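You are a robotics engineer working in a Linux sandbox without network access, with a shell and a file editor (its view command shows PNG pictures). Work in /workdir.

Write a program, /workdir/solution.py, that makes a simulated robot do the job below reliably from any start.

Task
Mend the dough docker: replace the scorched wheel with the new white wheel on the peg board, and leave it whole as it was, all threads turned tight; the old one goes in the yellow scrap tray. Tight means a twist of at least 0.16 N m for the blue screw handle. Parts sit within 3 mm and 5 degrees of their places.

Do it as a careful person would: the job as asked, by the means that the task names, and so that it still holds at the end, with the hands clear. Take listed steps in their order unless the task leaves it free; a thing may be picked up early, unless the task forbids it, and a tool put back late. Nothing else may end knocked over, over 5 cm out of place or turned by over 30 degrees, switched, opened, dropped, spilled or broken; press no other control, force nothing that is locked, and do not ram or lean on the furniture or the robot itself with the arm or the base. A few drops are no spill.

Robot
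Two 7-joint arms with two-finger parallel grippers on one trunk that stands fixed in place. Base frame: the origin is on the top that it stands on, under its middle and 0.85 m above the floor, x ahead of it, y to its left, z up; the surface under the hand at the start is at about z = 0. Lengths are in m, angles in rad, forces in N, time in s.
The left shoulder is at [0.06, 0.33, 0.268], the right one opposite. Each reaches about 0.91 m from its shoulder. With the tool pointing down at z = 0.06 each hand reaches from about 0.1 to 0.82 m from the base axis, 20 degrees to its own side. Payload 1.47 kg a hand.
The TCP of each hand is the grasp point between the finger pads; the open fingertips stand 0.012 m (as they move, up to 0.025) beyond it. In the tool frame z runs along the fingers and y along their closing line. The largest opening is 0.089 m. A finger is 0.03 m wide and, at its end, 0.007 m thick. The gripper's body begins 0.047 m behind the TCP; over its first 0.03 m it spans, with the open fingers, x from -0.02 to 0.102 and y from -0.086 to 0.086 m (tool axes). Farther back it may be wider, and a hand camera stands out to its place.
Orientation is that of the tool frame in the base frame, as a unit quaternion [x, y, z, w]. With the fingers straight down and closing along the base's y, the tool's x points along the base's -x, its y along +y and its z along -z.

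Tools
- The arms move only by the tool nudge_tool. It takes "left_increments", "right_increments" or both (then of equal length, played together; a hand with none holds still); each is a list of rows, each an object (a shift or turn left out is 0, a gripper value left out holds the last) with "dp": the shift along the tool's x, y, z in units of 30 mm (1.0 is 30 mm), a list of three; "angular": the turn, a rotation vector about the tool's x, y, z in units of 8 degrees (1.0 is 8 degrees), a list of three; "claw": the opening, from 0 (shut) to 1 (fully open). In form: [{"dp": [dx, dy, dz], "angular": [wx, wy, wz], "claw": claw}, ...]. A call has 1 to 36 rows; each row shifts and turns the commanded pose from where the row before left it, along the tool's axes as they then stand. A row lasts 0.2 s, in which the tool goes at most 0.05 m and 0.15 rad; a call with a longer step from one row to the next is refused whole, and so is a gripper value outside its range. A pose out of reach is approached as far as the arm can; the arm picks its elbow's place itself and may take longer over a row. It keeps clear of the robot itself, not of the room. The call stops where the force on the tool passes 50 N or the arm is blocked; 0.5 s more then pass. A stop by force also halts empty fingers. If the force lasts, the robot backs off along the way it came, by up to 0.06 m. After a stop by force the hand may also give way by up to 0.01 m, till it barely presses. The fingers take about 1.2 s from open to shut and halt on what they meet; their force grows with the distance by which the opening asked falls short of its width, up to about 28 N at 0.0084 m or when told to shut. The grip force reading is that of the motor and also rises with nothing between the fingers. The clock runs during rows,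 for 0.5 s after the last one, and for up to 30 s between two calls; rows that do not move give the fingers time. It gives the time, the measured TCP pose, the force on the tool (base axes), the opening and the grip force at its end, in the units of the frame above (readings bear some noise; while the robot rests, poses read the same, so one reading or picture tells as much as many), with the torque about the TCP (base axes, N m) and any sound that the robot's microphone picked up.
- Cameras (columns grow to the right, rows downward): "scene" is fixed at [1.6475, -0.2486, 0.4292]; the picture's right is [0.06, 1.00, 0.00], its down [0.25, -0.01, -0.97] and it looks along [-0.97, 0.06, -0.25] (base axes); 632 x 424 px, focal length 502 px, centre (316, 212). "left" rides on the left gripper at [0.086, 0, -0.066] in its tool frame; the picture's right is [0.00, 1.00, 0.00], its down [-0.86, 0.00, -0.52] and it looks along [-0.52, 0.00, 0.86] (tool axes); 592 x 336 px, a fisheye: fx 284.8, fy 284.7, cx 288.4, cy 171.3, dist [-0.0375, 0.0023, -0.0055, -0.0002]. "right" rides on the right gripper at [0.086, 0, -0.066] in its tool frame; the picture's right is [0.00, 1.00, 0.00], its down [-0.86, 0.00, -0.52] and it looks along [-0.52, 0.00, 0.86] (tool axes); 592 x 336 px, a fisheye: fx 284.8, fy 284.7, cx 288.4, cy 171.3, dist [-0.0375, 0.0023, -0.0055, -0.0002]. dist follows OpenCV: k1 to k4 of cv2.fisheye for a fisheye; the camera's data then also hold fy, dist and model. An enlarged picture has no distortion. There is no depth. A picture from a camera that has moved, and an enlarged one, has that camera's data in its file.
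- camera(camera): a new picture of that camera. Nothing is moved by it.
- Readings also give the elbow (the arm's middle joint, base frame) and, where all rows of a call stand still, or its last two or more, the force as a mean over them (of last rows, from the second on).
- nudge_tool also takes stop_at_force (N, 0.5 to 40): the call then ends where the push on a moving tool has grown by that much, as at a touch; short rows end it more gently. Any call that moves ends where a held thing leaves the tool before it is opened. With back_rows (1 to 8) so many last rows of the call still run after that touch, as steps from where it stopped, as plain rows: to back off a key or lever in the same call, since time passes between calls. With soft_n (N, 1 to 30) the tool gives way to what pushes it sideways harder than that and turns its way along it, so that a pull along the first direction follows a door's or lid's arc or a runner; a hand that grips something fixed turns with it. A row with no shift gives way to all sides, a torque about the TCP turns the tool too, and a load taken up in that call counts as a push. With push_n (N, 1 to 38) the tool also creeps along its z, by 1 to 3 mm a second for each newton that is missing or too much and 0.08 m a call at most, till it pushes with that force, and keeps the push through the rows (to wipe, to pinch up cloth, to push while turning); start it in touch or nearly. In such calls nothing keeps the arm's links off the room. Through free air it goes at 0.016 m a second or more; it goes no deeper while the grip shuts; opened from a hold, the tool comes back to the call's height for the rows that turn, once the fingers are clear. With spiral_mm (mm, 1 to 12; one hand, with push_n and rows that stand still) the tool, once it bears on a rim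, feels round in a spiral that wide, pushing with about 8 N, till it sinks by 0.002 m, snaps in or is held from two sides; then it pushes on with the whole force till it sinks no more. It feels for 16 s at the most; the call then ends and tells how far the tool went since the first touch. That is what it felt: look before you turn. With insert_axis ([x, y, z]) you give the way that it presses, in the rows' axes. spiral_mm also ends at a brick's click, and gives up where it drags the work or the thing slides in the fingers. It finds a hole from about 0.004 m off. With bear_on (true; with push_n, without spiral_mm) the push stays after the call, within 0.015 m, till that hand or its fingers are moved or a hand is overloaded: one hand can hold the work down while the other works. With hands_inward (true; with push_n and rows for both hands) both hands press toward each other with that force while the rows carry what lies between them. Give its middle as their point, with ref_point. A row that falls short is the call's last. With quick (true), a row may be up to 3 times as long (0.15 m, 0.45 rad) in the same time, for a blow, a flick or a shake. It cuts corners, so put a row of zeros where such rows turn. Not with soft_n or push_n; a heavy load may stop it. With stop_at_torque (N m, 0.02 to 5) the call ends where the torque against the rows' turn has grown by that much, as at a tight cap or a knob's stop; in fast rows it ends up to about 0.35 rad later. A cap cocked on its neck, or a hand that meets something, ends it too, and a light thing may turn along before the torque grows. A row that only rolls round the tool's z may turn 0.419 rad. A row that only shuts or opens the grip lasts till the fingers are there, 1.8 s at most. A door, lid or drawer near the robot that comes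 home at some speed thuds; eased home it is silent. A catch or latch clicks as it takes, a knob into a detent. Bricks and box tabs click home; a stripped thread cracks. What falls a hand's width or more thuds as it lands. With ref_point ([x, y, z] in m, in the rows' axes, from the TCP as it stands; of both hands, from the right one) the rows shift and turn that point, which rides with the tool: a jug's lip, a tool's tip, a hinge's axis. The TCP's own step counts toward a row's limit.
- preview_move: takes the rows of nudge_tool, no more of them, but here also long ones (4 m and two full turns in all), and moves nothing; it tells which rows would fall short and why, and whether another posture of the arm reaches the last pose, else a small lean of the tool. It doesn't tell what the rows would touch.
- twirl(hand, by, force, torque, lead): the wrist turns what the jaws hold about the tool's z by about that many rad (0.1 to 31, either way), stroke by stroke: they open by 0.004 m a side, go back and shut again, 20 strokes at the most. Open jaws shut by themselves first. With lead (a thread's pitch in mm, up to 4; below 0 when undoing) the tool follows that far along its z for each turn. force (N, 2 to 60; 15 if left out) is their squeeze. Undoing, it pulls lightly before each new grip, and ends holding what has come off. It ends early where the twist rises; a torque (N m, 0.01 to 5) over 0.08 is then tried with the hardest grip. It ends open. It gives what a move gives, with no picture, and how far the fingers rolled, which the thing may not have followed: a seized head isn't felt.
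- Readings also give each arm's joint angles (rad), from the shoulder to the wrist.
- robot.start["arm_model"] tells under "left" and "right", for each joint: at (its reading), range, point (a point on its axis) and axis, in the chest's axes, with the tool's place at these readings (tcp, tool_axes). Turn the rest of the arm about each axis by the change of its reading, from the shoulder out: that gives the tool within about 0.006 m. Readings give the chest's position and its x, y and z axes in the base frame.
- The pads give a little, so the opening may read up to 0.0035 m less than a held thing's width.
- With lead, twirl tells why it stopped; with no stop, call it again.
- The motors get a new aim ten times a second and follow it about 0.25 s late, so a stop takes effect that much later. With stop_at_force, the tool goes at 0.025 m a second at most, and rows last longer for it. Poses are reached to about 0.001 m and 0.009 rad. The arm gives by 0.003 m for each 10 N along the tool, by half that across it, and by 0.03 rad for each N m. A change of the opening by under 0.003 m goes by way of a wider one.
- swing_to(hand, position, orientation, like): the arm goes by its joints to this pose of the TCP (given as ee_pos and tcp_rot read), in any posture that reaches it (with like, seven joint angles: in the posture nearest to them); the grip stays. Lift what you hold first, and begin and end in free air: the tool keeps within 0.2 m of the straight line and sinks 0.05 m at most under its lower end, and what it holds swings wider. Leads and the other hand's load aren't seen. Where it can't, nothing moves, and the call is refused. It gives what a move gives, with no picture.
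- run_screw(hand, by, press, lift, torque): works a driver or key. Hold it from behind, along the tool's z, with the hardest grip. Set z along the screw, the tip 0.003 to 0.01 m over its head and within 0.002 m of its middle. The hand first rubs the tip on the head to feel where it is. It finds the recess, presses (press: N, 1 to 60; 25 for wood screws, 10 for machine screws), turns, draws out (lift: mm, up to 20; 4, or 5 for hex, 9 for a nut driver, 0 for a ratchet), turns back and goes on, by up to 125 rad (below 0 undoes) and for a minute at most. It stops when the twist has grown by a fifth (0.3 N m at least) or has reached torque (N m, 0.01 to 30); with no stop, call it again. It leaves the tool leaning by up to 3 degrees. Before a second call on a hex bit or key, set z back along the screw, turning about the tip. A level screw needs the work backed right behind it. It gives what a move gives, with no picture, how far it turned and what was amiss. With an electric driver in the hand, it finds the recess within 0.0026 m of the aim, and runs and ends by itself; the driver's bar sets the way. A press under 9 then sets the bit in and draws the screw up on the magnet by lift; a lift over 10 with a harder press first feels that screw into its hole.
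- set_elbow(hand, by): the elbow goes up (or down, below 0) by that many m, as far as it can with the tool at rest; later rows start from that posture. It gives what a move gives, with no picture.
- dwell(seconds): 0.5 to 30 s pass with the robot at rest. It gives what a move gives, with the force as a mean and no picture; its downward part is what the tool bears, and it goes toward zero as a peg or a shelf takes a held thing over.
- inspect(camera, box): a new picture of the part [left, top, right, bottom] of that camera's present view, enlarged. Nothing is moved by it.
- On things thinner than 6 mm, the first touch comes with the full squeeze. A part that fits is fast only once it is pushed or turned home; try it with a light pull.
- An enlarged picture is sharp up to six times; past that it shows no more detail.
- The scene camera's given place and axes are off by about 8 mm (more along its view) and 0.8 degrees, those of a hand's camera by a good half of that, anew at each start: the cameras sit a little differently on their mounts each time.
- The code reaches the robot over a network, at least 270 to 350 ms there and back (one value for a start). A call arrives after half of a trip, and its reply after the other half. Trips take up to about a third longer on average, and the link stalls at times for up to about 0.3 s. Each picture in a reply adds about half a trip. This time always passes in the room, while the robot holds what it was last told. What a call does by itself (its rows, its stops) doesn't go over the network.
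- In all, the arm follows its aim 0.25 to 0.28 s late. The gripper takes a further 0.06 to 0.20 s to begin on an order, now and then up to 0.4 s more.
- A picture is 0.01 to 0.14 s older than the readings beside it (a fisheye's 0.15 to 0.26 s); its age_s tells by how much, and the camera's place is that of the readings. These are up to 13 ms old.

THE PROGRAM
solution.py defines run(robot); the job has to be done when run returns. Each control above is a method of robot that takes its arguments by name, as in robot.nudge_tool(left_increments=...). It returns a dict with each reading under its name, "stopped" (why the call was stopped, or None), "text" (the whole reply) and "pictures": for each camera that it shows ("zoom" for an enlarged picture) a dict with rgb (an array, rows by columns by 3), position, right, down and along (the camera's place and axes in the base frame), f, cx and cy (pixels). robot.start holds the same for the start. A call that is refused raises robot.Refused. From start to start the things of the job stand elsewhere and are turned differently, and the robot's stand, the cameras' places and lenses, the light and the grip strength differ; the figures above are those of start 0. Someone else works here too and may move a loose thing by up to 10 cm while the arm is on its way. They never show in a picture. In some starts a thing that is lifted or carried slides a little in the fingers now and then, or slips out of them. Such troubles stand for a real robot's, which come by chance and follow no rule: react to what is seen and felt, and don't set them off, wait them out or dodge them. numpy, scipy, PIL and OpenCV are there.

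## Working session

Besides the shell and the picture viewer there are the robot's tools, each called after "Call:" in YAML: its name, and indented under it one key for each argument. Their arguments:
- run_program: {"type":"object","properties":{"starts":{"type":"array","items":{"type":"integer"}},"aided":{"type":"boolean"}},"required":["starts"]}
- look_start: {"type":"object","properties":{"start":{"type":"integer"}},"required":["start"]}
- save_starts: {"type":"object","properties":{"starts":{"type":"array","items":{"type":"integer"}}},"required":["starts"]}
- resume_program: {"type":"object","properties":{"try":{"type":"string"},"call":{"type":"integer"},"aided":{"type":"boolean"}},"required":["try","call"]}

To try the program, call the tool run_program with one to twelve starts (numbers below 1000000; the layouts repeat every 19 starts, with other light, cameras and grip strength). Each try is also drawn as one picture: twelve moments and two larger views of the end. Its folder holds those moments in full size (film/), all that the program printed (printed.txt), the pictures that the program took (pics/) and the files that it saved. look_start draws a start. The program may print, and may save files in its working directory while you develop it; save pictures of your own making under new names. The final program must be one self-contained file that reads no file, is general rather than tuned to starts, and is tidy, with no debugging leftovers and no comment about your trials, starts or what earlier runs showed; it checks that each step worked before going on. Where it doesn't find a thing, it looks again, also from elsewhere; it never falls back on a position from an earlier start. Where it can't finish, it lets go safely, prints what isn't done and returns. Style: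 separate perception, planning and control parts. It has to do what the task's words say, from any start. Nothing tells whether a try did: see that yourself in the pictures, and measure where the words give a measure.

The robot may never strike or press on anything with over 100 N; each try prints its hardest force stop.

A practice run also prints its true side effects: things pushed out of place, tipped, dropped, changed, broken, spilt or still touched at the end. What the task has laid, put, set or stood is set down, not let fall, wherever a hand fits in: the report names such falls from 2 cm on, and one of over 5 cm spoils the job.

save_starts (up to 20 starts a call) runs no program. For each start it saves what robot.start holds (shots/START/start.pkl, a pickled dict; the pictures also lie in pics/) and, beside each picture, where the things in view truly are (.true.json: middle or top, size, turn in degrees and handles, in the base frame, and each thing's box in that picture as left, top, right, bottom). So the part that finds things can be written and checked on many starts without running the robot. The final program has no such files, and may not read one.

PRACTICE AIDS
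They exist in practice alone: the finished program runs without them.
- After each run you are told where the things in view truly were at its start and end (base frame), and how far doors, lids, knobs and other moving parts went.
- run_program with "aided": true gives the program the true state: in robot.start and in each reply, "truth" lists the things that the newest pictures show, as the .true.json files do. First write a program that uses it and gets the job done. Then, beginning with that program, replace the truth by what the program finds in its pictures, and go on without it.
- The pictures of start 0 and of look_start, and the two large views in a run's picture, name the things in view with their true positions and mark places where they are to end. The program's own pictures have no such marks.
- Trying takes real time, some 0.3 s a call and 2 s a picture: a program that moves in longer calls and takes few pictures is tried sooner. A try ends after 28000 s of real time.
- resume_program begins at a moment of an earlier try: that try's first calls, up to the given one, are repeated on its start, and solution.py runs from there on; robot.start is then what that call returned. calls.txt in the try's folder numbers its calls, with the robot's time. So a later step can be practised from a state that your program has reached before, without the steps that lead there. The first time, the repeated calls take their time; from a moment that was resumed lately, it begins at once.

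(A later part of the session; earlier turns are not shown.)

```bash
cd /workdir; cat dev/src/a_model.py; cat dev/src/b_perception.py
```

```text
"""Mend the dough docker: swap its scorched wheel for the new one on the peg board.

The file has five parts: the model of the things, perception, planning, control, and the job that joins them.
Lengths are in m, angles in rad, forces in N; places are in the robot's base frame unless said otherwise.
"""
import itertools
import math
from collections import namedtuple
from dataclasses import dataclass, field, replace

import cv2
import numpy as np
from scipy import ndimage
from scipy.spatial.transform import Rotation

# ======================================================================================================================
# Model: geometry, the docker's parts and the hand
# ======================================================================================================================

DEG = math.pi / 180
TURN = 2 * math.pi
UP = np.array([0.0, 0.0, 1.0])


class Failure(Exception):
    """The job cannot go on."""


class Trouble(Exception):
    """A step has not worked, but may on another try."""


class Lost(Trouble):
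    """A part is not in the hand, or not where it was thought to be."""


def rotation(vector):
    return Rotation.from_rotvec(vector).as_matrix()


def wrap(angle, period=TURN):
    return (angle + period / 2) % period - period / 2


def unit(vectors):
    return vectors / (np.linalg.norm(vectors, axis=-1, keepdims=True) + 1e-12)


def heading(vector):
    return math.atan2(vector[1], vector[0])


def level_distance(a, b):
    return np.linalg.norm(np.asarray(a)[..., :2] - np.asarray(b)[..., :2], axis=-1)


def at_height(point, z):
    return np.array([point[0], point[1], z])


def circle(radius, z, count):
    angles = np.arange(count) * TURN / count
    return np.column_stack([radius * np.cos(angles), radius * np.sin(angles), np.full(count, z)])


def square_grid(half, step):
    ticks = np.arange(-round(half / step), round(half / step) + 1) * step
    return np.array([[x, y, 0.0] for x in ticks for y in ticks])


class Pose:
    """A rigid frame: its origin p and its axes, the columns of R."""

    def __init__(self, p, R):
        self.p, self.R = np.array(p, float), R

    @staticmethod
    def upright(p, yaw=0.0):
        return Pose(p, rotation(yaw * UP))

    @staticmethod
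    def on_side(p, axis_heading):
        return Pose(p, rotation(axis_heading * UP) @ rotation([0, TURN / 4, 0]) @ rotation(TURN / 4 * UP))

    def __matmul__(self, other):
        return Pose(self.apply(other.p), self.R @ other.R)

    def apply(self, points):
        return points @ self.R.T + self.p

    def local(self, points):
        return (points - self.p) @ self.R

    def inverse(self):
        return Pose(-self.p @ self.R, self.R.T)

    def nudged(self, change, axes):
        """The frame shifted by change[:3] and turned about its origin by change[3:], both along the given axes."""
        return Pose(self.p + axes @ change[:3], rotation(axes @ change[3:]) @ self.R)

    @property
    def yaw(self):
        return heading(self.R[:, 0])

    @property
    def tilt(self):
        return math.acos(min(1.0, abs(self.R[2, 2])))


Colour = namedtuple('Colour', 'hue spread palest deepest')
GREY = Colour(0, 180, 0.0, 0.27)
RED = Colour(3, 14, 0.28, 1.0)
BROWN = Colour(28, 11, 0.4, 1.0)
YELLOW = Colour(46, 10, 0.6, 1.0)
BLUE = Colour(218, 22, 0.34, 1.0)
SPIKES = 12
SPIKE_ROOT, SPIKE_END = 0.003, 0.0014
TRAY_BEND, TRAY_SLOPE = 0.012, 0.007


@dataclass(frozen=True)
class Shape:
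    """A kind of thing. Its frame lies in its middle, z along its bore; intact is the share left of its outline."""
    name: str
    radius: float
    height: float
    bore: float = 0.0
    chamfer: float = 0.001
    sides: int = 36
    spike_tip: float = 0.0
    colour: tuple = GREY
    length: float = 0.0
    intact: float = 1.0

    @property
    def period(self):
        """The turn about its axis after which it looks the same; 0 for a round thing."""
        if self.length:
            return TURN / 2
        return TURN / SPIKES if self.spike_tip else TURN / self.sides if self.sides < 12 else 0.0

    @property
    def reach(self):
        return max(self.radius, self.spike_tip, math.hypot(self.radius, self.length / 2))

    @property
    def width(self):
        """What the jaws measure across it."""
        return 2 * self.reach * math.cos(self.period / 2)

    @property
    def corners(self):
        """The corners of its convex body, spikes left out."""
        top, edge = self.height / 2, self.chamfer
        if self.length:
            bends = itertools.product(*[(TRAY_BEND - v, v - TRAY_BEND) for v in (self.length / 2, self.radius)], [0])
            return np.vstack([circle(r, z, 16) + bend for bend in bends
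                              for r, z in ((TRAY_BEND, top - edge), (TRAY_BEND - TRAY_SLOPE, -top))])
        profile = [(self.radius - edge, top), (self.radius, top - edge)]
        return np.vstack([circle(r, sign * z, self.sides) for r, z in profile for sign in (1, -1)])


HANDLE = Shape('handle', radius=0.015, height=0.074, sides=6, colour=BLUE)
COLLAR = Shape('collar', radius=0.017, height=0.012, bore=0.0056)
SPACER = Shape('spacer', radius=0.013, height=0.012, bore=0.0056, colour=RED)
WHEEL = Shape('white wheel', radius=0.020, height=0.0138, bore=0.0056, chamfer=0.0013, spike_tip=0.028)
SCORCHED = replace(WHEEL, name='scorched wheel', colour=BROWN, intact=0.7)
TRAY = Shape('scrap tray', radius=0.05, length=0.12, height=0.025, colour=YELLOW)

# The docker stands upright in its holder. The stack is listed from the top, as far down as the fingers reach.
HANDLE_HEIGHT = 0.2665
SHOULDER, STUD_TOP = 0.2295, 0.243
STACK = ((COLLAR, 0.221), (WHEEL, 0.2081), (SPACER, 0.1952), (WHEEL, 0.1823))
THREAD_PITCH = 0.00125
THREAD_TURNS = 6
PEG_HEIGHT = 0.027
TRAY_FLOOR = 0.004


@dataclass(eq=False)
class Part:
    """A part of the docker: where it was last seen or put, and its seat on the spindle."""
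    shape: Shape
    pose: Pose
    seat: Pose = None
    loose: bool = False
    spikes: np.ndarray = field(default_factory=lambda: np.arange(SPIKES))

    @property
    def name(self):
        return self.shape.name

    @property
    def fallen(self):
        return self.pose.tilt > 8 * DEG

    def come_to_rest(self, floor):
        """Takes the pose that it falls into when it is let go on a level surface."""
        if self.pose.tilt > 60 * DEG:
            self.pose = Pose.on_side(at_height(self.pose.p, floor + self.shape.width / 2), heading(self.pose.R[:, 2]))
        else:
            self.pose = Pose.upright(at_height(self.pose.p, floor + self.shape.height / 2), self.pose.yaw)


@dataclass(frozen=True, eq=False)
class Stance:
    """A pose of the tool with a level closing line. At pitch 0 it points down; more pitch lowers the camera's side."""
    p: np.ndarray
    yaw: float
    pitch: float = 0.0

    @staticmethod
    def of(pose):
        return Stance(pose.p, wrap(heading(pose.R[:, 1]) - TURN / 4), math.atan2(-pose.R[2, 0], -pose.R[2, 2]))

    @staticmethod
    def holding(point, in_tool, yaw, pitch=0.0):
        """The stance that brings a point of the tool's frame to the given point."""
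        return Stance(point - Stance(point, yaw, pitch).pose.R @ in_tool, yaw, pitch)

    @property
    def pose(self):
        return Pose(self.p, rotation(self.yaw * UP) @ rotation([0, math.pi - self.pitch, 0]))

    def raised(self, by):
        return Stance(self.p + by * UP, self.yaw, self.pitch)

    def toward(self, other, share):
        return Stance(self.p + share * (other.p - self.p), self.yaw + share * (other.yaw - self.yaw),
                      self.pitch + share * (other.pitch - self.pitch))


WIDEST = 0.089
PAD = 0.015


def fingertip(opening):
    """How far the fingertips stand beyond the TCP: they swing on links as they close."""
    return math.sqrt(0.055 ** 2 - (opening / 2 - 0.009) ** 2) - 0.03


def box_points(*sides):
    return np.array(list(itertools.product(*[np.linspace(a, b, 2 + int((b - a) / 0.025)) for a, b in sides])))


def finger_points(opening):
    tip, inside = fingertip(opening), opening / 2
    steps = ((tip - 0.016, tip, 0.008), (tip - 0.034, tip - 0.016, 0.016), (-0.075, tip - 0.04, 0.041))
    finger = np.vstack([box_points((-PAD, PAD), (inside, inside + thick), (back, front))
                        for back, front, thick in steps])
    return np.vstack([finger, finger * [1, -1, 1]])


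GRIPPER_POINTS = np.vstack([box_points((-0.038, 0.038), (-0.055, 0.055), (-0.16, -0.075)),
                            box_points((-0.055, -0.038), (-0.02, 0.02), (-0.14, -0.09))])
CAMERA_POINTS = np.vstack([box_points((0.07, 0.102), (-0.025, 0.025), (-0.077, -0.047)),
                           box_points((0.06, 0.112), (-0.025, 0.025), (-0.11, -0.08))])
BODY_POINTS = np.vstack([GRIPPER_POINTS, CAMERA_POINTS] + [circle(0.05, z, 12) for z in (-0.19, -0.24, -0.29)])


# ======================================================================================================================
# Perception: pictures in, poses out
# ======================================================================================================================

Sighting = namedtuple('Sighting', 'pose quality')
FAINT, FAIR, CLEAR, SURE = 0.33, 0.45, 0.6, 0.7
MOUNT_SLACK = np.array([0.005] * 3 + [0.5 * DEG] * 3)


class Camera:
    """A lens at a given pose. The error is that of the given pose: three shifts and three turns in its own axes."""

    def __init__(self, picture, error, given=None):
        self.lens = picture
        self.size = np.array(np.shape(picture['rgb'])[1::-1])
        axes = np.column_stack([picture[k] for k in ('right', 'down', 'along')])
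        self.given = given or Pose(picture['position'], axes)
        self.correct(error)

    def correct(self, error):
        self.error = error
        self.camera = self.given.nudged(error, self.given.R)

    def pixels(self, points):
        lens = self.lens
        x, y, z = np.moveaxis(self.camera.local(points), -1, 0)
        if lens.get('model') == 'fisheye':
            off_axis = np.hypot(x, y) + 1e-12
            angle = np.minimum(np.arctan2(off_axis, z), 1.35)
            scale = angle * np.polyval([*lens['dist'][::-1], 1.0], angle ** 2) / off_axis
        else:
            scale = 1 / np.maximum(z, 1e-6)
        return np.stack([lens['cx'] + lens['f'] * x * scale, lens['cy'] + lens.get('fy', lens['f']) * y * scale], -1)

    def shows(self, points, margin=3):
        uv = self.pixels(points)
        ahead = unit(self.camera.local(points))[..., 2] > math.cos(62 * DEG)
        return ahead & np.all((uv > margin) & (uv < self.size - margin), axis=-1)

    def density(self, point):
        """Pixels to the metre at that point."""
        across = unit(np.cross(point - self.camera.p, self.camera.R[:, 1]))
        return np.linalg.norm(self.pixels(point + 0.001 * across) - self.pixels(point)) / 0.001

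    def box_round(self, shape, pose, margin):
        """A square of the picture that holds the thing and a margin round it."""
        uv = self.pixels(pose.apply(np.vstack([shape.corners, circle(shape.reach, 0.0, 12)])))
        half = int(np.clip(np.ptp(uv, axis=0).max() / 2 + margin * self.density(pose.p), 30, self.size.min() // 2))
        middle = np.clip((uv.min(0) + uv.max(0)) / 2, half, self.size - half).astype(int)
        return [int(v) for v in (*(middle - half), *(middle + half))]


class View(Camera):
    """A picture with its camera."""

    def __init__(self, picture, error):
        super().__init__(picture, error)
        self.rgb = np.asarray(picture['rgb'], np.float32)
        self._smooth, self._grain = {}, {}

    def smooth(self, sigma):
        sigma = round(max(0.6, sigma), 1)
        if sigma not in self._smooth:
            self._smooth[sigma] = cv2.GaussianBlur(self.rgb, (0, 0), sigma)
        return self._smooth[sigma]

    def colours(self, points):
        return sample(self.smooth(1.0), self.pixels(points))

    def grain(self, sigma):
        """Edge strength from 0 to 1 with the doubled angle of the edge's normal, as one complex picture."""
        sigma = round(max(0.6, sigma) * 2) / 2
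        if sigma not in self._grain:
            image = self.smooth(sigma)
            slope = (np.gradient(image, axis=1) + 1j * np.gradient(image, axis=0)) * max(1.0, sigma)
            self._grain[sigma] = (slope ** 2).mean(2) / ((abs(slope) ** 2).mean(2) + faint(image.mean(2)) ** 2)
        return self._grain[sigma]


def faint(brightness):
    """The slope, in grey levels a pixel, below which a change is grain or shading and no edge."""
    return 1.2 + 0.012 * brightness


def sample(image, uv):
    where = [uv[..., 1], uv[..., 0]]
    return np.stack([ndimage.map_coordinates(image[..., k], where, order=1, mode='nearest') for k in range(3)], -1)


def has_colour(rgb, colour):
    hsv = cv2.cvtColor(np.float32(rgb).reshape(-1, 1, 3), cv2.COLOR_RGB2HSV).reshape(np.shape(rgb))
    return ((abs(wrap(hsv[..., 0] - colour.hue, 360)) <= colour.spread) & (hsv[..., 1] >= colour.palest)
            & (hsv[..., 1] <= colour.deepest) & (hsv[..., 2] > 14))


def strung(corners, spacing):
    """Evenly spaced points on a closed polygon, and its direction at each."""
    loop = np.vstack([corners, corners[:1]])
    sides = np.diff(loop, axis=0)
    marks = np.concatenate([[0], np.cumsum(np.linalg.norm(sides, axis=1))])
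    along = np.arange(spacing / 2, marks[-1], spacing)
    side = np.searchsorted(marks, along) - 1
    directions = unit(sides[side])
    return loop[side] + directions * (along - marks[side])[:, None], directions


def contour(corners, eye):
    """Those corners of a convex body that bound it as seen from the eye, in order."""
    along = unit(corners.mean(0) - eye)
    across = unit(np.cross(along, np.eye(3)[np.argmin(abs(along))]))
    rays = corners - eye
    flat = rays @ np.column_stack([across, np.cross(along, across)]) / (rays @ along)[:, None]
    return corners[cv2.convexHull(np.float32(flat), returnPoints=False).ravel()]


def behind_hub(shape, points, eye):
    probes = points[:, None] + unit(eye - points)[:, None] * np.linspace(0.001, 0.03, 20)[:, None]
    inside = (np.hypot(probes[..., 0], probes[..., 1]) < shape.radius) & (abs(probes[..., 2]) < shape.height / 2)
    return inside.any(1)


def spike_edges(shape, eye):
    """Points on the flanks of a wheel's spikes that the hub doesn't hide, their directions and their spike's number."""
    outward = circle(1.0, 0.0, SPIKES)
    aside = unit(np.cross(outward, eye - outward * shape.radius))
    root = np.array([outward * shape.radius + sign * SPIKE_ROOT * aside for sign in (1, -1)])
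    end = np.array([outward * shape.spike_tip + sign * SPIKE_END * aside for sign in (1, -1)])
    shares = np.linspace(0.25, 0.85, 4)[:, None, None, None]
    points = root + shares * (end - root)
    directions = np.broadcast_to(unit(end - root), points.shape).reshape(-1, 3)
    numbers = np.broadcast_to(np.arange(SPIKES), points.shape[:-1]).ravel()
    seen = ~behind_hub(shape, points.reshape(-1, 3), eye)
< truncated lines 393-444 >
...d.mean(1) > 0.5) & view.shows(pose.p + shifts))
    if not len(likely):
        return Sighting(pose, 0.0)
    uv, normals = traced(view, pose, *outline(shape, eye, fine=False))
    scores = agreement(view, uv + offsets[likely], normals, 0.5 * step * view.density(pose.p)).mean(1)
    return Sighting(Pose(pose.p + shifts[likely[scores.argmax()]], pose.R), scores.max())


def edge_matches(view, shape, pose, reach):
    """Seeks each outline point's edge along its normal, within reach; gives points, normals and the edges' pixels."""
    density = view.density(pose.p)
    points, directions = outline(shape, pose.local(view.camera.p), fine=density > 4000)
    uv, normals = traced(view, pose, points, directions)
    span, sigma = max(1.5, reach * density), max(0.7, 0.00012 * density)
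    steps = np.arange(-math.ceil(span * 2) - 2, math.ceil(span * 2) + 3) / 2
    lines = uv[:, None] + normals[:, None] * steps[:, None]
    aside = normals[:, None, ::-1] * [1, -1] * max(1.0, 0.0004 * density)
    profiles = np.mean([sample(view.smooth(sigma), lines + k * aside) for k in (-1, 0, 1)], axis=0)
    slopes = np.sqrt((np.gradient(profiles, 0.5, axis=1) ** 2).mean(2))
    before, here, after = slopes[:, :-2], slopes[:, 1:-1], slopes[:, 2:]
    peaks = (here >= before) & (here > after) & (here > faint(profiles.mean((1, 2)))[:, None])
    merit = peaks * np.sqrt(here) * np.exp(-(steps[1:-1] / span) ** 2)
    best = (np.arange(len(points)), merit.argmax(1))
    found = (merit[best] > 0) & view.shows(pose.apply(points))
    bend = np.minimum(before[best] - 2 * here[best] + after[best], -1e-6)
    offsets = steps[1:-1][best[1]] + 0.25 * (before[best] - after[best]) / bend
    return points[found], normals[found], (uv + normals * offsets[:, None])[found]


def align(views, shape, start, slack, axes=np.eye(3), calibrate=False, starts=None):
    """Fits a thing's outline to the edges in the views.

    The slack tells how far the pose may stray from the start: three shifts and three turns along the axes. With
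    calibrate, the error of the views' camera is fitted too, and starts tell where each view seems to show the thing.
    """
    spread = np.concatenate([slack, MOUNT_SLACK * calibrate])
    free = np.flatnonzero(spread)
    state, first_error = np.zeros(12), views[0].error

    def posed(values):
        if calibrate:
            for view in views:
                view.correct(first_error + values[6:] * spread[6:])
        return start.nudged(values[:6] * spread[:6], axes)

    def misses(values):
        pose = posed(values)
        return np.concatenate([((view.pixels(pose.apply(points)) - edges) * normals).sum(1) / density
                               for view, density, (points, normals, edges) in zip(views, densities, matches)])

    densities = [view.density(start.p) for view in views]
    fineness = max(0.00012, 0.35 / min(densities))
    for reach in (0.0015, 0.0015, 0.001, 0.0007, 0.0005, 0.0004):
        seen = starts or [posed(state)] * len(views)
        matches = [edge_matches(view, shape, pose, reach) for view, pose in zip(views, seen)]
        for sweep in range(3):
            miss = misses(state)
            slopes = np.column_stack([(misses(state + 1e-4 * np.eye(12)[k]) - miss) / 1e-4 for k in free])
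            tolerance = 0.01 if starts and sweep < 2 else max(fineness, reach / 3)
            weights = 0.2 / (fineness ** 2 * (1 + (miss / tolerance) ** 2) ** 2)
            state[free] -= np.linalg.solve(slopes.T @ (slopes * weights[:, None]) + np.eye(len(free)),
                                           slopes.T @ (miss * weights) + state[free])
        starts = None
    pose = posed(state)
    return Sighting(pose, min(likeness(view, shape, pose) for view in views))


def likeness(view, shape, pose):
    """How well the picture shows the thing's outline in that pose: 1 at best, about 0 by chance."""
    uv, normals = traced(view, pose, *outline(shape, pose.local(view.camera.p), fine=False))
    return float(agreement(view, uv, normals, 0.0003 * view.density(pose.p)).mean()) / shape.intact


def sightings(view, shape, guesses, half, slack, axes=np.eye(3), places=3, tries=2):
    """Seeks a thing up to half from each guess, in the plane of the first two axes; gives the best finds first."""
    step = min(0.0025, max(0.001, shape.reach / 25, 1.3 / view.density(guesses[0].p)))
    tile = min(half, 0.02)
    shifts = square_grid(tile, step) @ axes.T
    rough = []
    for offset in square_grid(half - tile, 2 * tile) @ axes.T:
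        probes = guesses[0].p + offset + square_grid(tile + shape.reach, 0.004) @ axes.T
        if half == tile or worth_a_look(view, shape, probes):
            rough += [best_shift(view, shape, Pose(guess.p + offset, guess.R), shifts, step) for guess in guesses]
    rough = sorted((found for found in rough if found.quality > 0.15), key=lambda found: -found.quality)
    chosen = []
    for found in rough:
        if len(chosen) < places * tries and sum(level_distance(found.pose.p, c.pose.p) < 0.02 for c in chosen) < tries:
            chosen.append(found)
    return sorted((align([view], shape, found.pose, slack, axes) for found in chosen), key=lambda f: -f.quality)


def worth_a_look(view, shape, probes):
    probes = probes[view.shows(probes)]
    column, row = np.rint(view.pixels(probes)).astype(int).T
    return (len(probes) > 0 and np.count_nonzero(abs(view.grain(1.0)[row, column]) > 0.6) > 3
            and np.count_nonzero(has_colour(view.smooth(1.0)[row, column], shape.colour)) > 6)


def upright_guesses(shape, point):
    count = max(1, round(shape.period / max(0.1, 0.0035 / shape.reach)))
    return [Pose.upright(point, shape.period * k / count) for k in range(count)]


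def fallen_guesses(shape, point):
    """The poses of a ring that stands on its rim, or of the handle on its side, on the table at that point."""
    count = round(math.pi * max(shape.height / 2, shape.reach) / 0.0035)
    return [Pose.on_side(at_height(point, shape.width / 2), math.pi * k / count) for k in range(count)]


def shows_hole(view, shape, pose):
    """Has the face that a thing turns to the camera a hole in its middle?"""
    face = math.copysign(shape.height / 2, pose.local(view.camera.p)[2])
    middle, around = (view.colours(pose.apply(circle(r, face, 12))).sum(1) for r in (0.002, 0.0095))
    return abs(np.log((np.median(middle) + 5) / (np.median(around) + 5))) > 0.2


def flipped(pose):
    return Pose(pose.p, pose.R @ rotation([math.pi, 0, 0]))


def best_of(found, otherwise):
    return found[0] if found else Sighting(otherwise, 0.0)


def see_upright(view, shape, point, half, height_slack=0.002):
    """Things of that shape that stand or lie flat about as high as the point and up to half from it."""
    slack = [0.004, 0.004, height_slack, 0, 0, 0.1 * bool(shape.period)]
    return sightings(view, shape, upright_guesses(shape, point), half, slack)


def see_fallen(view, shape, point, half):
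    return sightings(view, shape, fallen_guesses(shape, point), half, [0.004, 0.004, 0.002, 0, 0, 0.1])


def see_on_spindle(view, shape, axis, low, high):
    """The thing on the upright axis, between two heights."""
    heights = np.arange(low, high + 0.001, 0.002)
    guesses = [guess for z in heights for guess in upright_guesses(shape, at_height(axis, z))]
    found = sightings(view, shape, guesses, 0.002, [0.001, 0.001, 0.002, 0, 0, 0.1 * bool(shape.period)])
    return best_of(found, guesses[0])


def see_again(view, part, half, axis):
    """A part close to where it was, in that one of its like poses which is nearest to the old one."""
    shape, old = part.shape, part.pose
    if part.fallen:
        return see_near(view, shape, old, half, 0.0)
    if part.loose:
        new, quality = best_of(see_upright(view, shape, old.p, half, 0.0007), old)
    else:
        new, quality = see_on_spindle(view, shape, axis, old.p[2] - 0.002, old.p[2] + 0.002)
    return Sighting(Pose.upright(new.p, old.yaw + wrap(new.yaw - old.yaw, shape.period or TURN)), quality)


def see_dropped(view, shape, point, half):
    """Things of that shape that lie or stand on the table, or on a peg; the best finds first."""
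    found = [] if shape.spike_tip else see_fallen(view, shape, point, half)
    for height in [shape.height / 2] + [PEG_HEIGHT] * (shape is WHEEL):
        found += see_upright(view, shape, at_height(point, height), half)
    return sorted(found, key=lambda sighting: -sighting.quality)


def sight_axes(view, point):
    """Two axes across the line of sight to the point, and that line."""
    sight = unit(point - view.camera.p)
    across = unit(np.cross(sight, view.camera.R[:, 1]))
    return np.column_stack([across, np.cross(sight, across), sight])


def see_near(view, shape, pose, half=0.004, depth=0.003):
    """The thing close to a pose, or a sighting of no quality."""
    axes = sight_axes(view, pose.p)
    turns = [rotation(pose.R[:, 2] * shape.period * k / 6) for k in (range(-3, 3) if shape.period else [0])]
    guesses = [Pose(pose.p + axes[:, 2] * d, turn @ pose.R) for turn in turns
               for d in np.linspace(-depth, depth, 1 + 2 * round(depth / 0.003))]
    return best_of(sightings(view, shape, guesses, half, [0.003] * 3 + [0.03] * 3, axes, places=2), pose)


def attitudes(shape, step):
    """Turns of a thing, about a step apart, in which it may have come to rest."""
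    tilts = np.arange(TURN / 4, 55 * DEG, -step) if shape is HANDLE else np.linspace(0, TURN / 4, round(1 + 1.6 / step))
    spins = np.arange(0, shape.period or 0.1, (0.0035 if shape.spike_tip else 0.008) / shape.reach)
    return [rotation(way * UP) @ rotation([0, tilt, 0]) @ rotation(spin * UP) for tilt in tilts for spin in spins
            for way in np.linspace(0, TURN, math.ceil(0.01 + TURN * math.sin(tilt) / step), endpoint=False)]


def see_any_way(view, shape, point, half):
    """A thing in a close view, be it flat, on its side, leaning or on top of something low."""
    plain = best_of(see_dropped(view, shape, point, half), Pose.upright(point))
    if plain.quality > SURE + 0.07:
        return plain
    axes = sight_axes(view, point)
    places = [point + axes[:, 2] * (z - point[2]) / axes[2, 2] for z in (0.011, 0.019, 0.027)]
    guesses = [Pose(p, turn) for turn in attitudes(shape, 0.13 if shape is HANDLE else 0.22) for p in places]
    odd = best_of(sightings(view, shape, guesses, half, [0.004] * 3 + [0.1] * 3, axes, places=1, tries=8), plain.pose)
    return odd if odd.quality > plain.quality + 0.08 else plain


def see_in_hand(view, shape, tool, expected):
    """The pose, in the tool's frame, of a thing between the pads, where it can only slide and swing."""
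    sight = unit(expected.p - tool.local(view.camera.p))
    axes = tool.R @ np.column_stack([np.cross([0, 1, 0], sight), [0, 1, 0], sight])
    pose, best = tool @ expected, Sighting(tool @ expected, 0.0)
    for slide, swing in ((0.003, 0), (0.012, 4)):
        guesses = [pose.nudged(np.array([0, 0, d, 0, k * 0.003 / shape.reach, 0]), axes)
                   for d in np.arange(-slide, slide + 0.001, 0.003) for k in np.arange(-swing, swing + 0.1, 0.5)]
        found = sightings(view, shape, guesses, slide, [0.003, 0.001, 0.003, 0.02, 0.05, 0.02], axes, places=2)
        best = max([best] + found, key=lambda sighting: sighting.quality)
        if best.quality > CLEAR:
            break
    return Sighting(tool.inverse() @ best.pose, best.quality)


def calibrated(views, shape, pose, slack):
    """Fits the error of the views' camera, and the thing's pose within the slack, from a rough pose."""
    seen = [see_near(view, shape, pose, half=0.02, depth=0.021) for view in views]
    kept = [(view, found.pose) for view, found in zip(views, seen) if found.quality > FAIR]
    if len(kept) < 0.7 * len(views):
        return Sighting(pose, 0.0), views[0].error
    first = kept[0][1].yaw if slack[5] else pose.yaw
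    starts = [Pose.upright(found.p, first + wrap(found.yaw - first, shape.period or TURN)) for _, found in kept]
    views = [view for view, _ in kept]
    return align(views, shape, Pose.upright(pose.p, first), slack, calibrate=True, starts=starts), views[0].error


def spikes_present(view, shape, pose):
    """The numbers of those spikes of a coloured wheel that are still there."""
    outward = circle(1.0, 0.0, SPIKES)
    tips = np.array([outward * r for r in np.linspace(shape.spike_tip - 0.003, shape.spike_tip - 0.001, 3)])
    coloured = has_colour(view.colours(pose.apply(tips)), shape.colour).mean(0) > 0.5
    return np.flatnonzero(coloured & ~behind_hub(shape, tips[1], pose.local(view.camera.p)))


def looks_bare(view, points):
    """Which of these points of the table the picture shows as plain steel."""
    sharp, soft = view.smooth(0.8).mean(2), view.smooth(2.5).mean(2)
    plain = (abs(sharp - soft) < 2.5 + 0.02 * soft) & (soft > 30) & has_colour(view.smooth(1.0), GREY)
    bare = view.shows(points)
    column, row = np.rint(view.pixels(points[bare])).astype(int).T
    bare[bare.copy()] = ndimage.binary_erosion(plain)[row, column]
    return bare


def is_bare_round(view, place, screens):
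    """Is the table bare round a place, as far as the camera sees past the screens, each given by its corners?"""
    hidden = np.zeros(view.rgb.shape[:2], np.uint8)
    for corners in screens:
        cv2.fillConvexPoly(hidden, cv2.convexHull(np.int32(view.pixels(corners))), 1)
    points = place + square_grid(0.035, 0.005)
    points = points[view.shows(points)]
    column, row = np.rint(view.pixels(points)).astype(int).T
    seen = ~ndimage.binary_dilation(hidden, iterations=8)[row, column]
    return np.count_nonzero(seen & ~looks_bare(view, points)) < 8 + 0.1 * np.count_nonzero(seen)


class TableMap:
    """Where the table top has been seen bare."""
    STEP = 0.005

    def __init__(self):
        x, y = np.meshgrid(np.arange(0.0, 0.9, self.STEP), np.arange(-0.6, 0.6, self.STEP), indexing='ij')
        self.points = np.stack([x, y, np.zeros_like(x)], -1)
        self.bare = np.zeros(x.shape, bool)

    def add(self, view):
        bare = looks_bare(view, self.points)
        patches, count = ndimage.label(ndimage.binary_erosion(bare, iterations=3))
        if count:
            widest = patches == 1 + np.argmax(np.bincount(patches.ravel())[1:])
            self.bare |= ndimage.binary_dilation(widest, iterations=4) & bare

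    def block(self, point, radius):
        self.bare &= level_distance(self.points, point) > radius

    def open_places(self):
        """Bare points a centimetre apart, how far each is from anything else, and how far from the table's edge."""
        table = np.zeros(self.bare.shape, np.uint8)
        if self.bare.any():
            cv2.fillConvexPoly(table, cv2.convexHull(cv2.findNonZero(np.uint8(self.bare))), 1)
        room, inland = (ndimage.distance_transform_edt(area)[::2, ::2] * self.STEP for area in (self.bare, table))
        return self.points[::2, ::2][room > 0], room[room > 0], inland[room > 0]
```

```bash
cd /workdir; sed -n 130,192p dev/src/b_perception.py
```

```text
    shares = np.linspace(0.25, 0.85, 4)[:, None, None, None]
    points = root + shares * (end - root)
    directions = np.broadcast_to(unit(end - root), points.shape).reshape(-1, 3)
    numbers = np.broadcast_to(np.arange(SPIKES), points.shape[:-1]).ravel()
    seen = ~behind_hub(shape, points.reshape(-1, 3), eye)
    return points.reshape(-1, 3)[seen], directions[seen], numbers[seen]


def outline(shape, eye, fine):
    """Points on the edges that a thing shows to the eye and their directions, all in the thing's frame."""
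    spacing = 0.004 if shape.length else 0.0015
    face = math.copysign(shape.height / 2, eye[2])
    below = face - math.copysign(shape.chamfer, face)
    edges = [strung(contour(shape.corners, eye), spacing)]
    if shape.spike_tip:
        points, directions = edges[0]
        near_face = points[:, 2] * face > 0
        edges = [(points[near_face], directions[near_face]), spike_edges(shape, eye)[:2]]
    if shape.bore and abs(eye[2] - face) > 0.25 * np.linalg.norm(eye):
        edges.append(strung(circle(shape.bore + shape.chamfer, face, 36), spacing))
        rims = [(shape.radius - shape.chamfer, face, 1)]
        if fine:
            rims += [(shape.radius, below, 1), (shape.bore, below, -1)]
        for radius, z, side in rims:
            points, directions = strung(circle(radius, z, 36), spacing)
            seen = side * (points[:, :2] @ eye[:2]) > 0
            edges.append((points[seen], directions[seen]))
    return np.vstack([e[0] for e in edges]), np.vstack([e[1] for e in edges])


def skin(shape, eye):
    """Points of a thing that show its own colour to the eye, in its frame."""
    if shape.bore and abs(eye[2]) > 0.4 * np.linalg.norm(eye):
        return circle((shape.radius + shape.bore) / 2, math.copysign(shape.height / 2, eye[2]), 12)
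    return 0.6 * strung(contour(shape.corners, eye), shape.reach / 2)[0]


def traced(view, pose, points, directions):
    """Where edge points of a thing lie in the picture, and the edge's normal there."""
    uv = view.pixels(pose.apply(points))
    along = unit(view.pixels(pose.apply(points + 1e-4 * directions)) - uv)
    return uv, along @ np.array([[0.0, 1.0], [-1.0, 0.0]])


def agreement(view, uv, normals, sigma):
    """For each point, from -1 to 1: has the picture an edge there that runs the right way?"""
    grain = view.grain(sigma)
    column, row = (np.clip(np.rint(uv[..., k]).astype(int), 0, grain.shape[1 - k] - 1) for k in (0, 1))
    return (grain[row, column] * (normals[:, 0] - 1j * normals[:, 1]) ** 2).real


def best_shift(view, shape, pose, shifts, step):
    """Slides the thing's outline over the picture; gives the best of the shifted poses that has the right colour."""
    eye = pose.local(view.camera.p)
    offsets = (view.pixels(pose.p + shifts) - view.pixels(pose.p))[:, None]
    coloured = has_colour(sample(view.smooth(1.0), view.pixels(pose.apply(skin(shape, eye))) + offsets), shape.colour)
    likely = np.flatnonzero((coloured.mean(1) > 0.5) & view.shows(pose.p + shifts))
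    if not len(likely):
        return Sighting(pose, 0.0)
    uv, normals = traced(view, pose, *outline(shape, eye, fine=False))
    scores = agreement(view, uv + offsets[likely], normals, 0.5 * step * view.density(pose.p)).mean(1)
    return Sighting(Pose(pose.p + shifts[likely[scores.argmax()]], pose.R), scores.max())
```

```bash
cd /workdir; cat dev/src/c_planning.py
```

```text
# ======================================================================================================================
# Planning: where a hand is to be, and which way it gets there
# ======================================================================================================================

Load = namedtuple('Load', 'part pose')
HOVER = 0.075
SWING_HEIGHT = 0.43
NEAR, FAR = 0.11, 0.4
LEAST_PITCH = -66 * DEG
LOW = 0.01
ALL_ROUND = np.arange(24) * TURN / 24


class Linkage:
    """The joints of one arm."""

    def __init__(self, model, chest):
        self.at, self.limits = np.array(model['at']), np.array(model['range'])
        self.points, self.axes = chest.apply(np.array(model['point'])), unit(np.array(model['axis']) @ chest.R.T)
        self.tool = chest @ Pose(model['tcp'], np.array(model['tool_axes']).T)
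        self.shoulder = self.points[0]
        self.sense = math.copysign(1, -self.axes[0, 2])

    def forward(self, joints):
        """The tool's pose, and a point on each joint's axis with that axis."""
        moved, points, axes = Pose.upright([0, 0, 0]), [], []
        for point, axis, turn in zip(self.points, self.axes, rotation(self.axes * (joints - self.at)[:, None])):
            points.append(moved.apply(point))
            axes.append(moved.R @ axis)
            moved = moved @ Pose(point - turn @ point, turn)
        return moved @ self.tool, np.array(points), np.array(axes)

    def bearing(self, point):
        return heading(point - self.shoulder)

    def twist(self, stance):
        """The last joint's angle in that stance, with the elbow up."""
        return wrap(self.sense * (stance.yaw - self.bearing(stance.p)) + math.pi)

    def yaw_for(self, point, twist):
        return self.bearing(point) + self.sense * (twist - math.pi)

    def solve(self, stance):
        """The joint angles for a stance with the elbow up, or None where it is out of easy reach."""
        goal, moving = stance.pose, [0, 1, 3, 4, 5, 6]
        joints = np.array([-self.sense * self.bearing(stance.p), 0.2, 0, 1.3, 0, 1.1, self.twist(stance)])
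        for _ in range(25):
            tool, points, axes = self.forward(joints)
            miss = np.concatenate([goal.p - tool.p, 0.3 * Rotation.from_matrix(goal.R @ tool.R.T).as_rotvec()])
            if np.linalg.norm(miss) < 0.001:
                easy = self.margins(joints).min() > 0.1 and joints[3] > 0.72
                return joints if easy else None
            slopes = np.hstack([np.cross(axes, tool.p - points), 0.3 * axes])[moving]
            change = np.linalg.solve(slopes @ slopes.T + 1e-4 * np.eye(6), slopes @ miss)
            joints[moving] += change / max(1.0, abs(change).max() / 0.4)
        return None

    def margins(self, joints):
        return np.minimum(joints - self.limits[:, 0], self.limits[:, 1] - joints)

    def forearm(self, joints):
        elbow, wrist = self.forward(joints)[1][[3, 5]]
        return np.linspace(elbow, wrist, 8)


class Scene:
    """What is known to stand on the table."""

    def __init__(self, shoulders):
        self.table = TableMap()
        self.robot = [(0.0, 0.0, 0.06, 0.6)] + [(*shoulder[:2], 0.075, 0.33) for shoulder in shoulders]
        self.docker = self.tray = self.board = None
        self.parts = []

    def posts(self, but=None):
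        """Everything as upright cylinders: x, y, radius and top."""
        posts = list(self.robot)
        if self.docker is not None:
            tiers = [(0.058, 0.006), (0.036, 0.067), (0.029, 0.215), (0.017, STUD_TOP)]
            posts += [(*self.docker[:2], radius, top) for radius, top in tiers]
        if self.board is not None:
            posts += [(*self.board[:2], 0.052, 0.008), (*self.board[:2], 0.012, 0.036)]
        if self.tray is not None:
            rim = strung(contour(TRAY.corners, 10 * UP), 0.02)[0]
            posts += [(x, y, 0.004, TRAY.height) for x, y, _ in self.tray.apply(rim)]
        for part in self.parts:
            if part is not but and (part.loose or part.shape is HANDLE):
                corners = part.pose.apply(part.shape.corners)
                radius = max(part.shape.reach, level_distance(corners, part.pose.p).max())
                posts.append((*part.pose.p[:2], radius, corners[:, 2].max()))
        return np.array(posts)

    def on_docker(self, point):
        return self.docker is not None and level_distance(point, self.docker) < 0.025

    def headroom(self, stance):
        """How far above a stance the hand, with what it holds, is clear to come and go."""
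        return max(0.053, STUD_TOP + 0.046 - stance.p[2]) if self.on_docker(stance.p) else HOVER

    def in_tray(self, point):
        x, y, _ = self.tray.local(point)
        return abs(x) < TRAY.length / 2 and abs(y) < TRAY.radius


def gap(points, posts):
    """The least distance from the points to the posts; below 0 inside one."""
    aside = level_distance(points[:, None], posts[:, :2]) - posts[:, 2]
    above = points[:, None, 2] - posts[:, 3]
    outside = np.hypot(np.maximum(aside, 0), np.maximum(above, 0))
    return float(np.where(outside > 0, outside, np.maximum(aside, above)).min())


def load_points(load):
    shape = load.part.shape
    return load.pose.apply(np.vstack([shape.corners[::3], circle(shape.reach, 0.0, 12)]))


def lowest_point(stance, opening, load):
    return stance.pose.apply(np.vstack([finger_points(opening), load_points(load)]))[:, 2].min()


def grip_opening(part):
    """How wide the jaws are opened to pass over a part."""
    return 2 * part.shape.reach + 0.013


def firm_on_spikes(part, yaw):
    """Do jaws at that yaw meet a wheel's spikes equally far out on both sides, and opposite each other?"""
    tips = circle(part.shape.spike_tip, 0.0, SPIKES)[part.spikes] @ rotation((part.pose.yaw - yaw) * UP).T
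    spans = [tips[side * tips[:, 1] > part.shape.width / 2 - 0.001, 0] for side in (1, -1)]
    return all(map(len, spans)) and min(map(max, spans)) - max(map(min, spans)) > -0.001


def upright_grasps(part):
    """Stances with their costs: the handle by its flats near the top, a ring with the fingertips near its foot."""
    shape, pose = part.shape, part.pose
    pitches = [0, 15, -15, 28, -28] if part.loose else [0] if shape is HANDLE else [0, 15]
    options = []
    for pitch in np.radians(pitches):
        if shape is HANDLE:
            point, in_tool = pose.p + (shape.height / 2 - 0.012) * UP, np.zeros(3)
        else:
            aside = part.loose * np.clip(0.02 * pitch, -0.008, 0.008)
            lowest = shape.height / 2 - 0.002 - part.loose * (PAD - abs(aside)) * abs(math.sin(pitch))
            point, in_tool = pose.p, np.array([aside, 0, fingertip(shape.width) - lowest / math.cos(pitch)])
        for k, yaw in enumerate(pose.yaw + np.arange(0, TURN - 0.01, shape.period if shape is HANDLE else 15 * DEG)):
            cost = 5 * abs(pitch)
            if shape.spike_tip:
                cost += 0.6 * (k % 2 == (abs(pitch) > 20 * DEG)) + 3 * (not firm_on_spikes(part, yaw))
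            options.append((Stance.holding(point, in_tool, yaw, pitch), cost))
    return options


def fallen_grasps(part):
    """Stances with their costs; the cheap ones are those from which a little pitching sets the part upright."""
    shape, axis = part.shape, part.pose.R[:, 2]
    point = part.pose.p + axis * max(0, shape.height / 2 - 0.02)
    options = []
    for way, pitch in itertools.product((axis, -axis), np.radians([30, 15, 0, -15, -30, -45])):
        room_below = (point[2] - 0.002 - PAD * abs(math.sin(pitch))) / math.cos(pitch)
        depth = fingertip(shape.width) - np.clip(room_below, 0.001, 0.009)
        stance = Stance.holding(point, [0, 0, depth], heading(way), pitch)
        level = level_pitch(Load(part, stance.pose.inverse() @ part.pose))
        if shape is HANDLE:
            options.append((stance, abs(pitch) + 4 * (not LEAST_PITCH < level < 0)))
        else:
            options.append((stance, 0.5 * abs(pitch) + abs(level)))
    return options


def level_pitch(load):
    """The pitch at which a held part is upright; of a ring's two faces either may be up."""
    x, _, z = -load.pose.R[:, 2]
    pitch = math.atan2(x, z)
    return pitch if load.part.shape is HANDLE else wrap(pitch + 12 * DEG, math.pi) - 12 * DEG


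class Planner:
    """Chooses stances and routes for one arm."""

    def __init__(self, linkage, scene):
        self.linkage, self.scene = linkage, scene

    def choose(self, options, opening, twist, part=None):
        """The cheapest of the (stance, cost) options that is in reach and has room; or None.

        The twist is that of the wrist now: less turning is better. The part is the one to be gripped or let go
        there, for which the hand has to come from above.
        """
        posts, fingers, ranked = self.scene.posts(but=part), finger_points(opening), []
        for stance, cost in options:
            turned = self.linkage.twist(stance)
            if abs(turned) > 145 * DEG:
                continue
            if not (part and self.scene.on_docker(stance.p)):
                body, tips = stance.pose.apply(BODY_POINTS), stance.pose.apply(fingers)
                body_room = min(gap(body, posts), body[:, 2].min())
                if body_room < 0.004 or gap(tips, posts[posts[:, 3] > LOW]) < -0.003:
                    continue
                cost += 40 * max(0, 0.03 - body_room) + 100 * max(0, 0.008 - gap(tips, posts))
            ranked.append((cost + 0.1 * abs(turned - twist) + 0.5 * max(0, abs(turned) - 2), stance))
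        for _, stance in sorted(ranked, key=lambda option: option[0]):
            above = stance.raised(self.scene.headroom(stance) if part else 0.0)
            joints = self.linkage.solve(stance)
            if joints is not None and self.linkage.solve(above) is not None:
                forearm = self.linkage.forearm(joints)
                if (min(gap(forearm, posts[len(self.scene.robot):]), forearm[:, 2].min()) > 0.065
                        and gap(above.pose.apply(np.vstack([BODY_POINTS, fingers])), posts) > 0.002):
                    return stance
        return None

    def outlook(self, point, distance, twist, avoid=None):
        """A stance from which the camera sees the point, about that far beyond the fingers; not near the yaw avoid."""
        liked = -20 * DEG if distance > NEAR else 0.0
        options = [(Stance.holding(point, [0.062 - 0.36 * far, 0, far], yaw, pitch),
                    2 * abs(pitch - liked) + 12 * (far - distance))
                   for yaw in np.arange(0, TURN, 30 * DEG) for pitch in np.array([-20, 0, 20, 35]) * DEG
                   for far in (distance, distance + 0.08) if avoid is None or abs(wrap(yaw - avoid)) > 80 * DEG]
        posts, fingers = self.scene.posts(), finger_points(WIDEST)
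        options = [(stance, cost) for stance, cost in options if gap(stance.pose.apply(fingers), posts) > 0.03]
        return self.choose(options, WIDEST, twist)

    def grasp(self, part, twist):
        """A stance in which the jaws shut on the part as it is now; or None."""
        options = fallen_grasps(part) if part.fallen else upright_grasps(part)
        return self.choose(options, grip_opening(part), twist, part)

    def setting(self, load, point, twist, yaws, pitches):
        """A stance that holds the load at the point, at the first of the pitches or one close to it; or None."""
        options = []
        for yaw, pitch in itertools.product(yaws, pitches):
            stance = Stance.holding(point, load.pose.p, yaw, pitch)
            sunk = max(0.0, -lowest_point(stance, load.part.shape.width, load))
            options.append((stance.raised(sunk), 5 * abs(pitch - pitches[0])))
        return self.choose(options, grip_opening(load.part), twist, load.part)

    def laying(self, load, floor, twist, yaws=ALL_ROUND):
        """A stance that sets the load down at a point of a surface; or None.

        A ring that is let go askew tips flat. A handle that can't be stood up is laid down for a better grip.
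        """
        level, shape = level_pitch(load), load.part.shape
        slant = (4 if shape is HANDLE else 45) * DEG
        liked = np.clip(np.clip(level, -28 * DEG, 28 * DEG), level - slant, level + slant)
        pitches = [pitch for pitch in liked + np.radians([0, -4, 8, -15, 15, 25])
                   if abs(pitch - level) < slant + 3 * DEG and LEAST_PITCH < pitch < 40 * DEG]
        if pitches:
            return self.setting(load, floor + shape.height / 2 * UP, twist, yaws, pitches)
        yaws = [self.linkage.yaw_for(floor, side * TURN / 4) for side in (1, -1)]
        return self.setting(load, floor + shape.width / 2 * UP, twist, yaws, [wrap(level + TURN / 4, math.pi)])

    def seating(self, load, twist):
        """A stance that holds the load in its seat, with its spikes or flats as they were; or None."""
        part, level = load.part, level_pitch(load)
        if abs(level) > (6 if part.shape is HANDLE else 25) * DEG:
            return None
        held_yaw = (Stance(np.zeros(3), 0.0, level).pose @ load.pose).yaw
        period = part.shape.period
        yaws = part.seat.yaw - held_yaw + np.arange(0, TURN - 0.01, period) if period else ALL_ROUND
        return self.setting(load, part.seat.p, twist, yaws, [level])

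    def scrapping(self, load, twist):
        """A stance that sets the load in the tray, if it can be with the hand's body on the robot's side."""
        tray = self.scene.tray
        bearing, floor = self.linkage.bearing(tray.p), at_height(tray.p, TRAY_FLOOR)
        return (self.laying(load, floor, twist, [bearing + wrap(tray.yaw - bearing, math.pi)])
                or self.laying(load, floor, twist))

    def parking(self, load, twist, taker):
        """A free place on the table for the load, within the reach of the taker's arm too."""
        scene, part = self.scene, load.part
        places, room, inland = scene.table.open_places()
        tall = part.shape is HANDLE
        keep_off = [(scene.docker, 0.18 if tall else 0.14), (scene.board, 0.14 if tall else 0.11), (scene.tray.p, 0.14)]
        keep_off += [(post, 0.28 if post[1] else 0.18) for post in scene.robot]
        keep_off += [(other.pose.p, 0.125 if tall or other.shape is HANDLE else 0.08)
                     for other in scene.parts if other.loose and other is not part]
        crowding = np.max([0.045 - room] + [least - level_distance(places, p) for p, least in keep_off], axis=0)
        stretch = level_distance(places, taker.shoulder) - 0.55
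        costs = (level_distance(places, scene.docker) - 0.8 * np.minimum(room, 0.1) - 2 * np.minimum(inland, 0.14)
                 + 2 * np.maximum(0, stretch) + 8 * np.maximum(0, crowding) + 200 * (room < 0.03))
        for _ in range(25):
            if len(costs) and costs.min() < 100:
                place = places[costs.argmin()]
                if self.laying(load, place, twist):
                    return place
                costs[level_distance(places, place) < 0.04] = np.inf
        raise Failure(f'there is no free place for the {part.name}')

    def unwrapped(self, start, twist, goal):
        """The goal with the yaw that the wrist comes to without passing its end."""
        swing = wrap(self.linkage.bearing(goal.p) - self.linkage.bearing(start.p))
        rough = start.yaw + swing + self.linkage.sense * (self.linkage.twist(goal) - twist)
        return Stance(goal.p, rough + wrap(goal.yaw - rough), goal.pitch)

    def route(self, start, goal, opening, load):
        """The shortest way, as stances, that keeps the hand and its load off everything known."""
        posts = self.scene.posts(but=load and load.part)
        hand = np.vstack([BODY_POINTS, finger_points(opening)] + ([load_points(load)] if load else []))

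        def room(stance):
            points = stance.pose.apply(hand)
            return min(gap(points, posts), points[:, 2].min())

        def narrowest(stances):
            legs = [(a, b, 1 + int(np.linalg.norm(b.p - a.p) / 0.02 + turn_between(a, b) / 0.2))
                    for a, b in zip(stances, stances[1:])]
            return min(room(a.toward(b, (k + 1) / count)) for a, b, count in legs for k in range(count))

        enough, best = min(0.03, room(start), room(goal)) - 0.002, (-1.0, None)
        for routes in (routes_over(start, goal), routes_round(start, goal)):
            for stances in sorted(routes, key=lambda way: sum(np.linalg.norm(b.p - a.p) for a, b in zip(way, way[1:]))):
                clear = narrowest(stances)
                if clear > best[0] and all(self.in_reach(stance) for stance in stances[1:-1]):
                    best = (clear, stances)
                    if clear >= enough:
                        break
            if best[0] >= min(0.015, enough):
                break
        if best[0] < min(0.005, enough):
            raise Trouble('there is no free way for the hand')
        return best[1][1:]

    def in_reach(self, stance):
        """Can the arm reach the stance, leaving aside how the wrist is twisted?"""
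        return any(self.linkage.solve(Stance(stance.p, stance.yaw + turn, stance.pitch)) is not None
                   for turn in (0, 0.3, -0.3))

    def perch(self, point):
        """A stance high up and toward the point, where the arm can change its posture freely."""
        away = at_height(point - self.linkage.shoulder, 0.0)
        p = at_height(self.linkage.shoulder + unit(away) * np.clip(np.linalg.norm(away), 0.3, 0.53), SWING_HEIGHT)
        return Stance(p, self.linkage.yaw_for(p, -90 * DEG))

    def rest(self):
        """A stance beside the work, out of the other arm's way."""
        p = at_height(self.linkage.shoulder + [0.2, math.copysign(0.03, self.linkage.shoulder[1]), 0], SWING_HEIGHT)
        return Stance(p, self.linkage.yaw_for(p, -125 * DEG))


def turn_between(a, b):
    return math.hypot(b.yaw - a.yaw, b.pitch - a.pitch)


def via(start, goal, share, z, aside=0.0):
    between = start.toward(goal, share)
    return Stance(at_height(between.p + aside, z), between.yaw, between.pitch)


def routes_over(start, goal):
    heights = [z for z in (start.p[2], goal.p[2], 0.16, 0.23, 0.3, 0.36, 0.42) if z >= min(start.p[2], goal.p[2])]
    return [[start, goal]] + [[start, via(start, goal, up, z), via(start, goal, down, z), goal]
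                              for z in heights for up in (0, 0.3, 0.5) for down in (1, 0.7, 0.5)]


def routes_round(start, goal):
    heights = itertools.product((start.p[2], 0.2, 0.33), (goal.p[2], 0.2, 0.33))
    return [[start, via(start, goal, 0, first, out * aside), via(start, goal, 1, last, back * aside), goal]
            for first, last in heights for aside in circle(0.14, 0.0, 8) for out, back in ((0, 1), (1, 0), (1, 1))]
```

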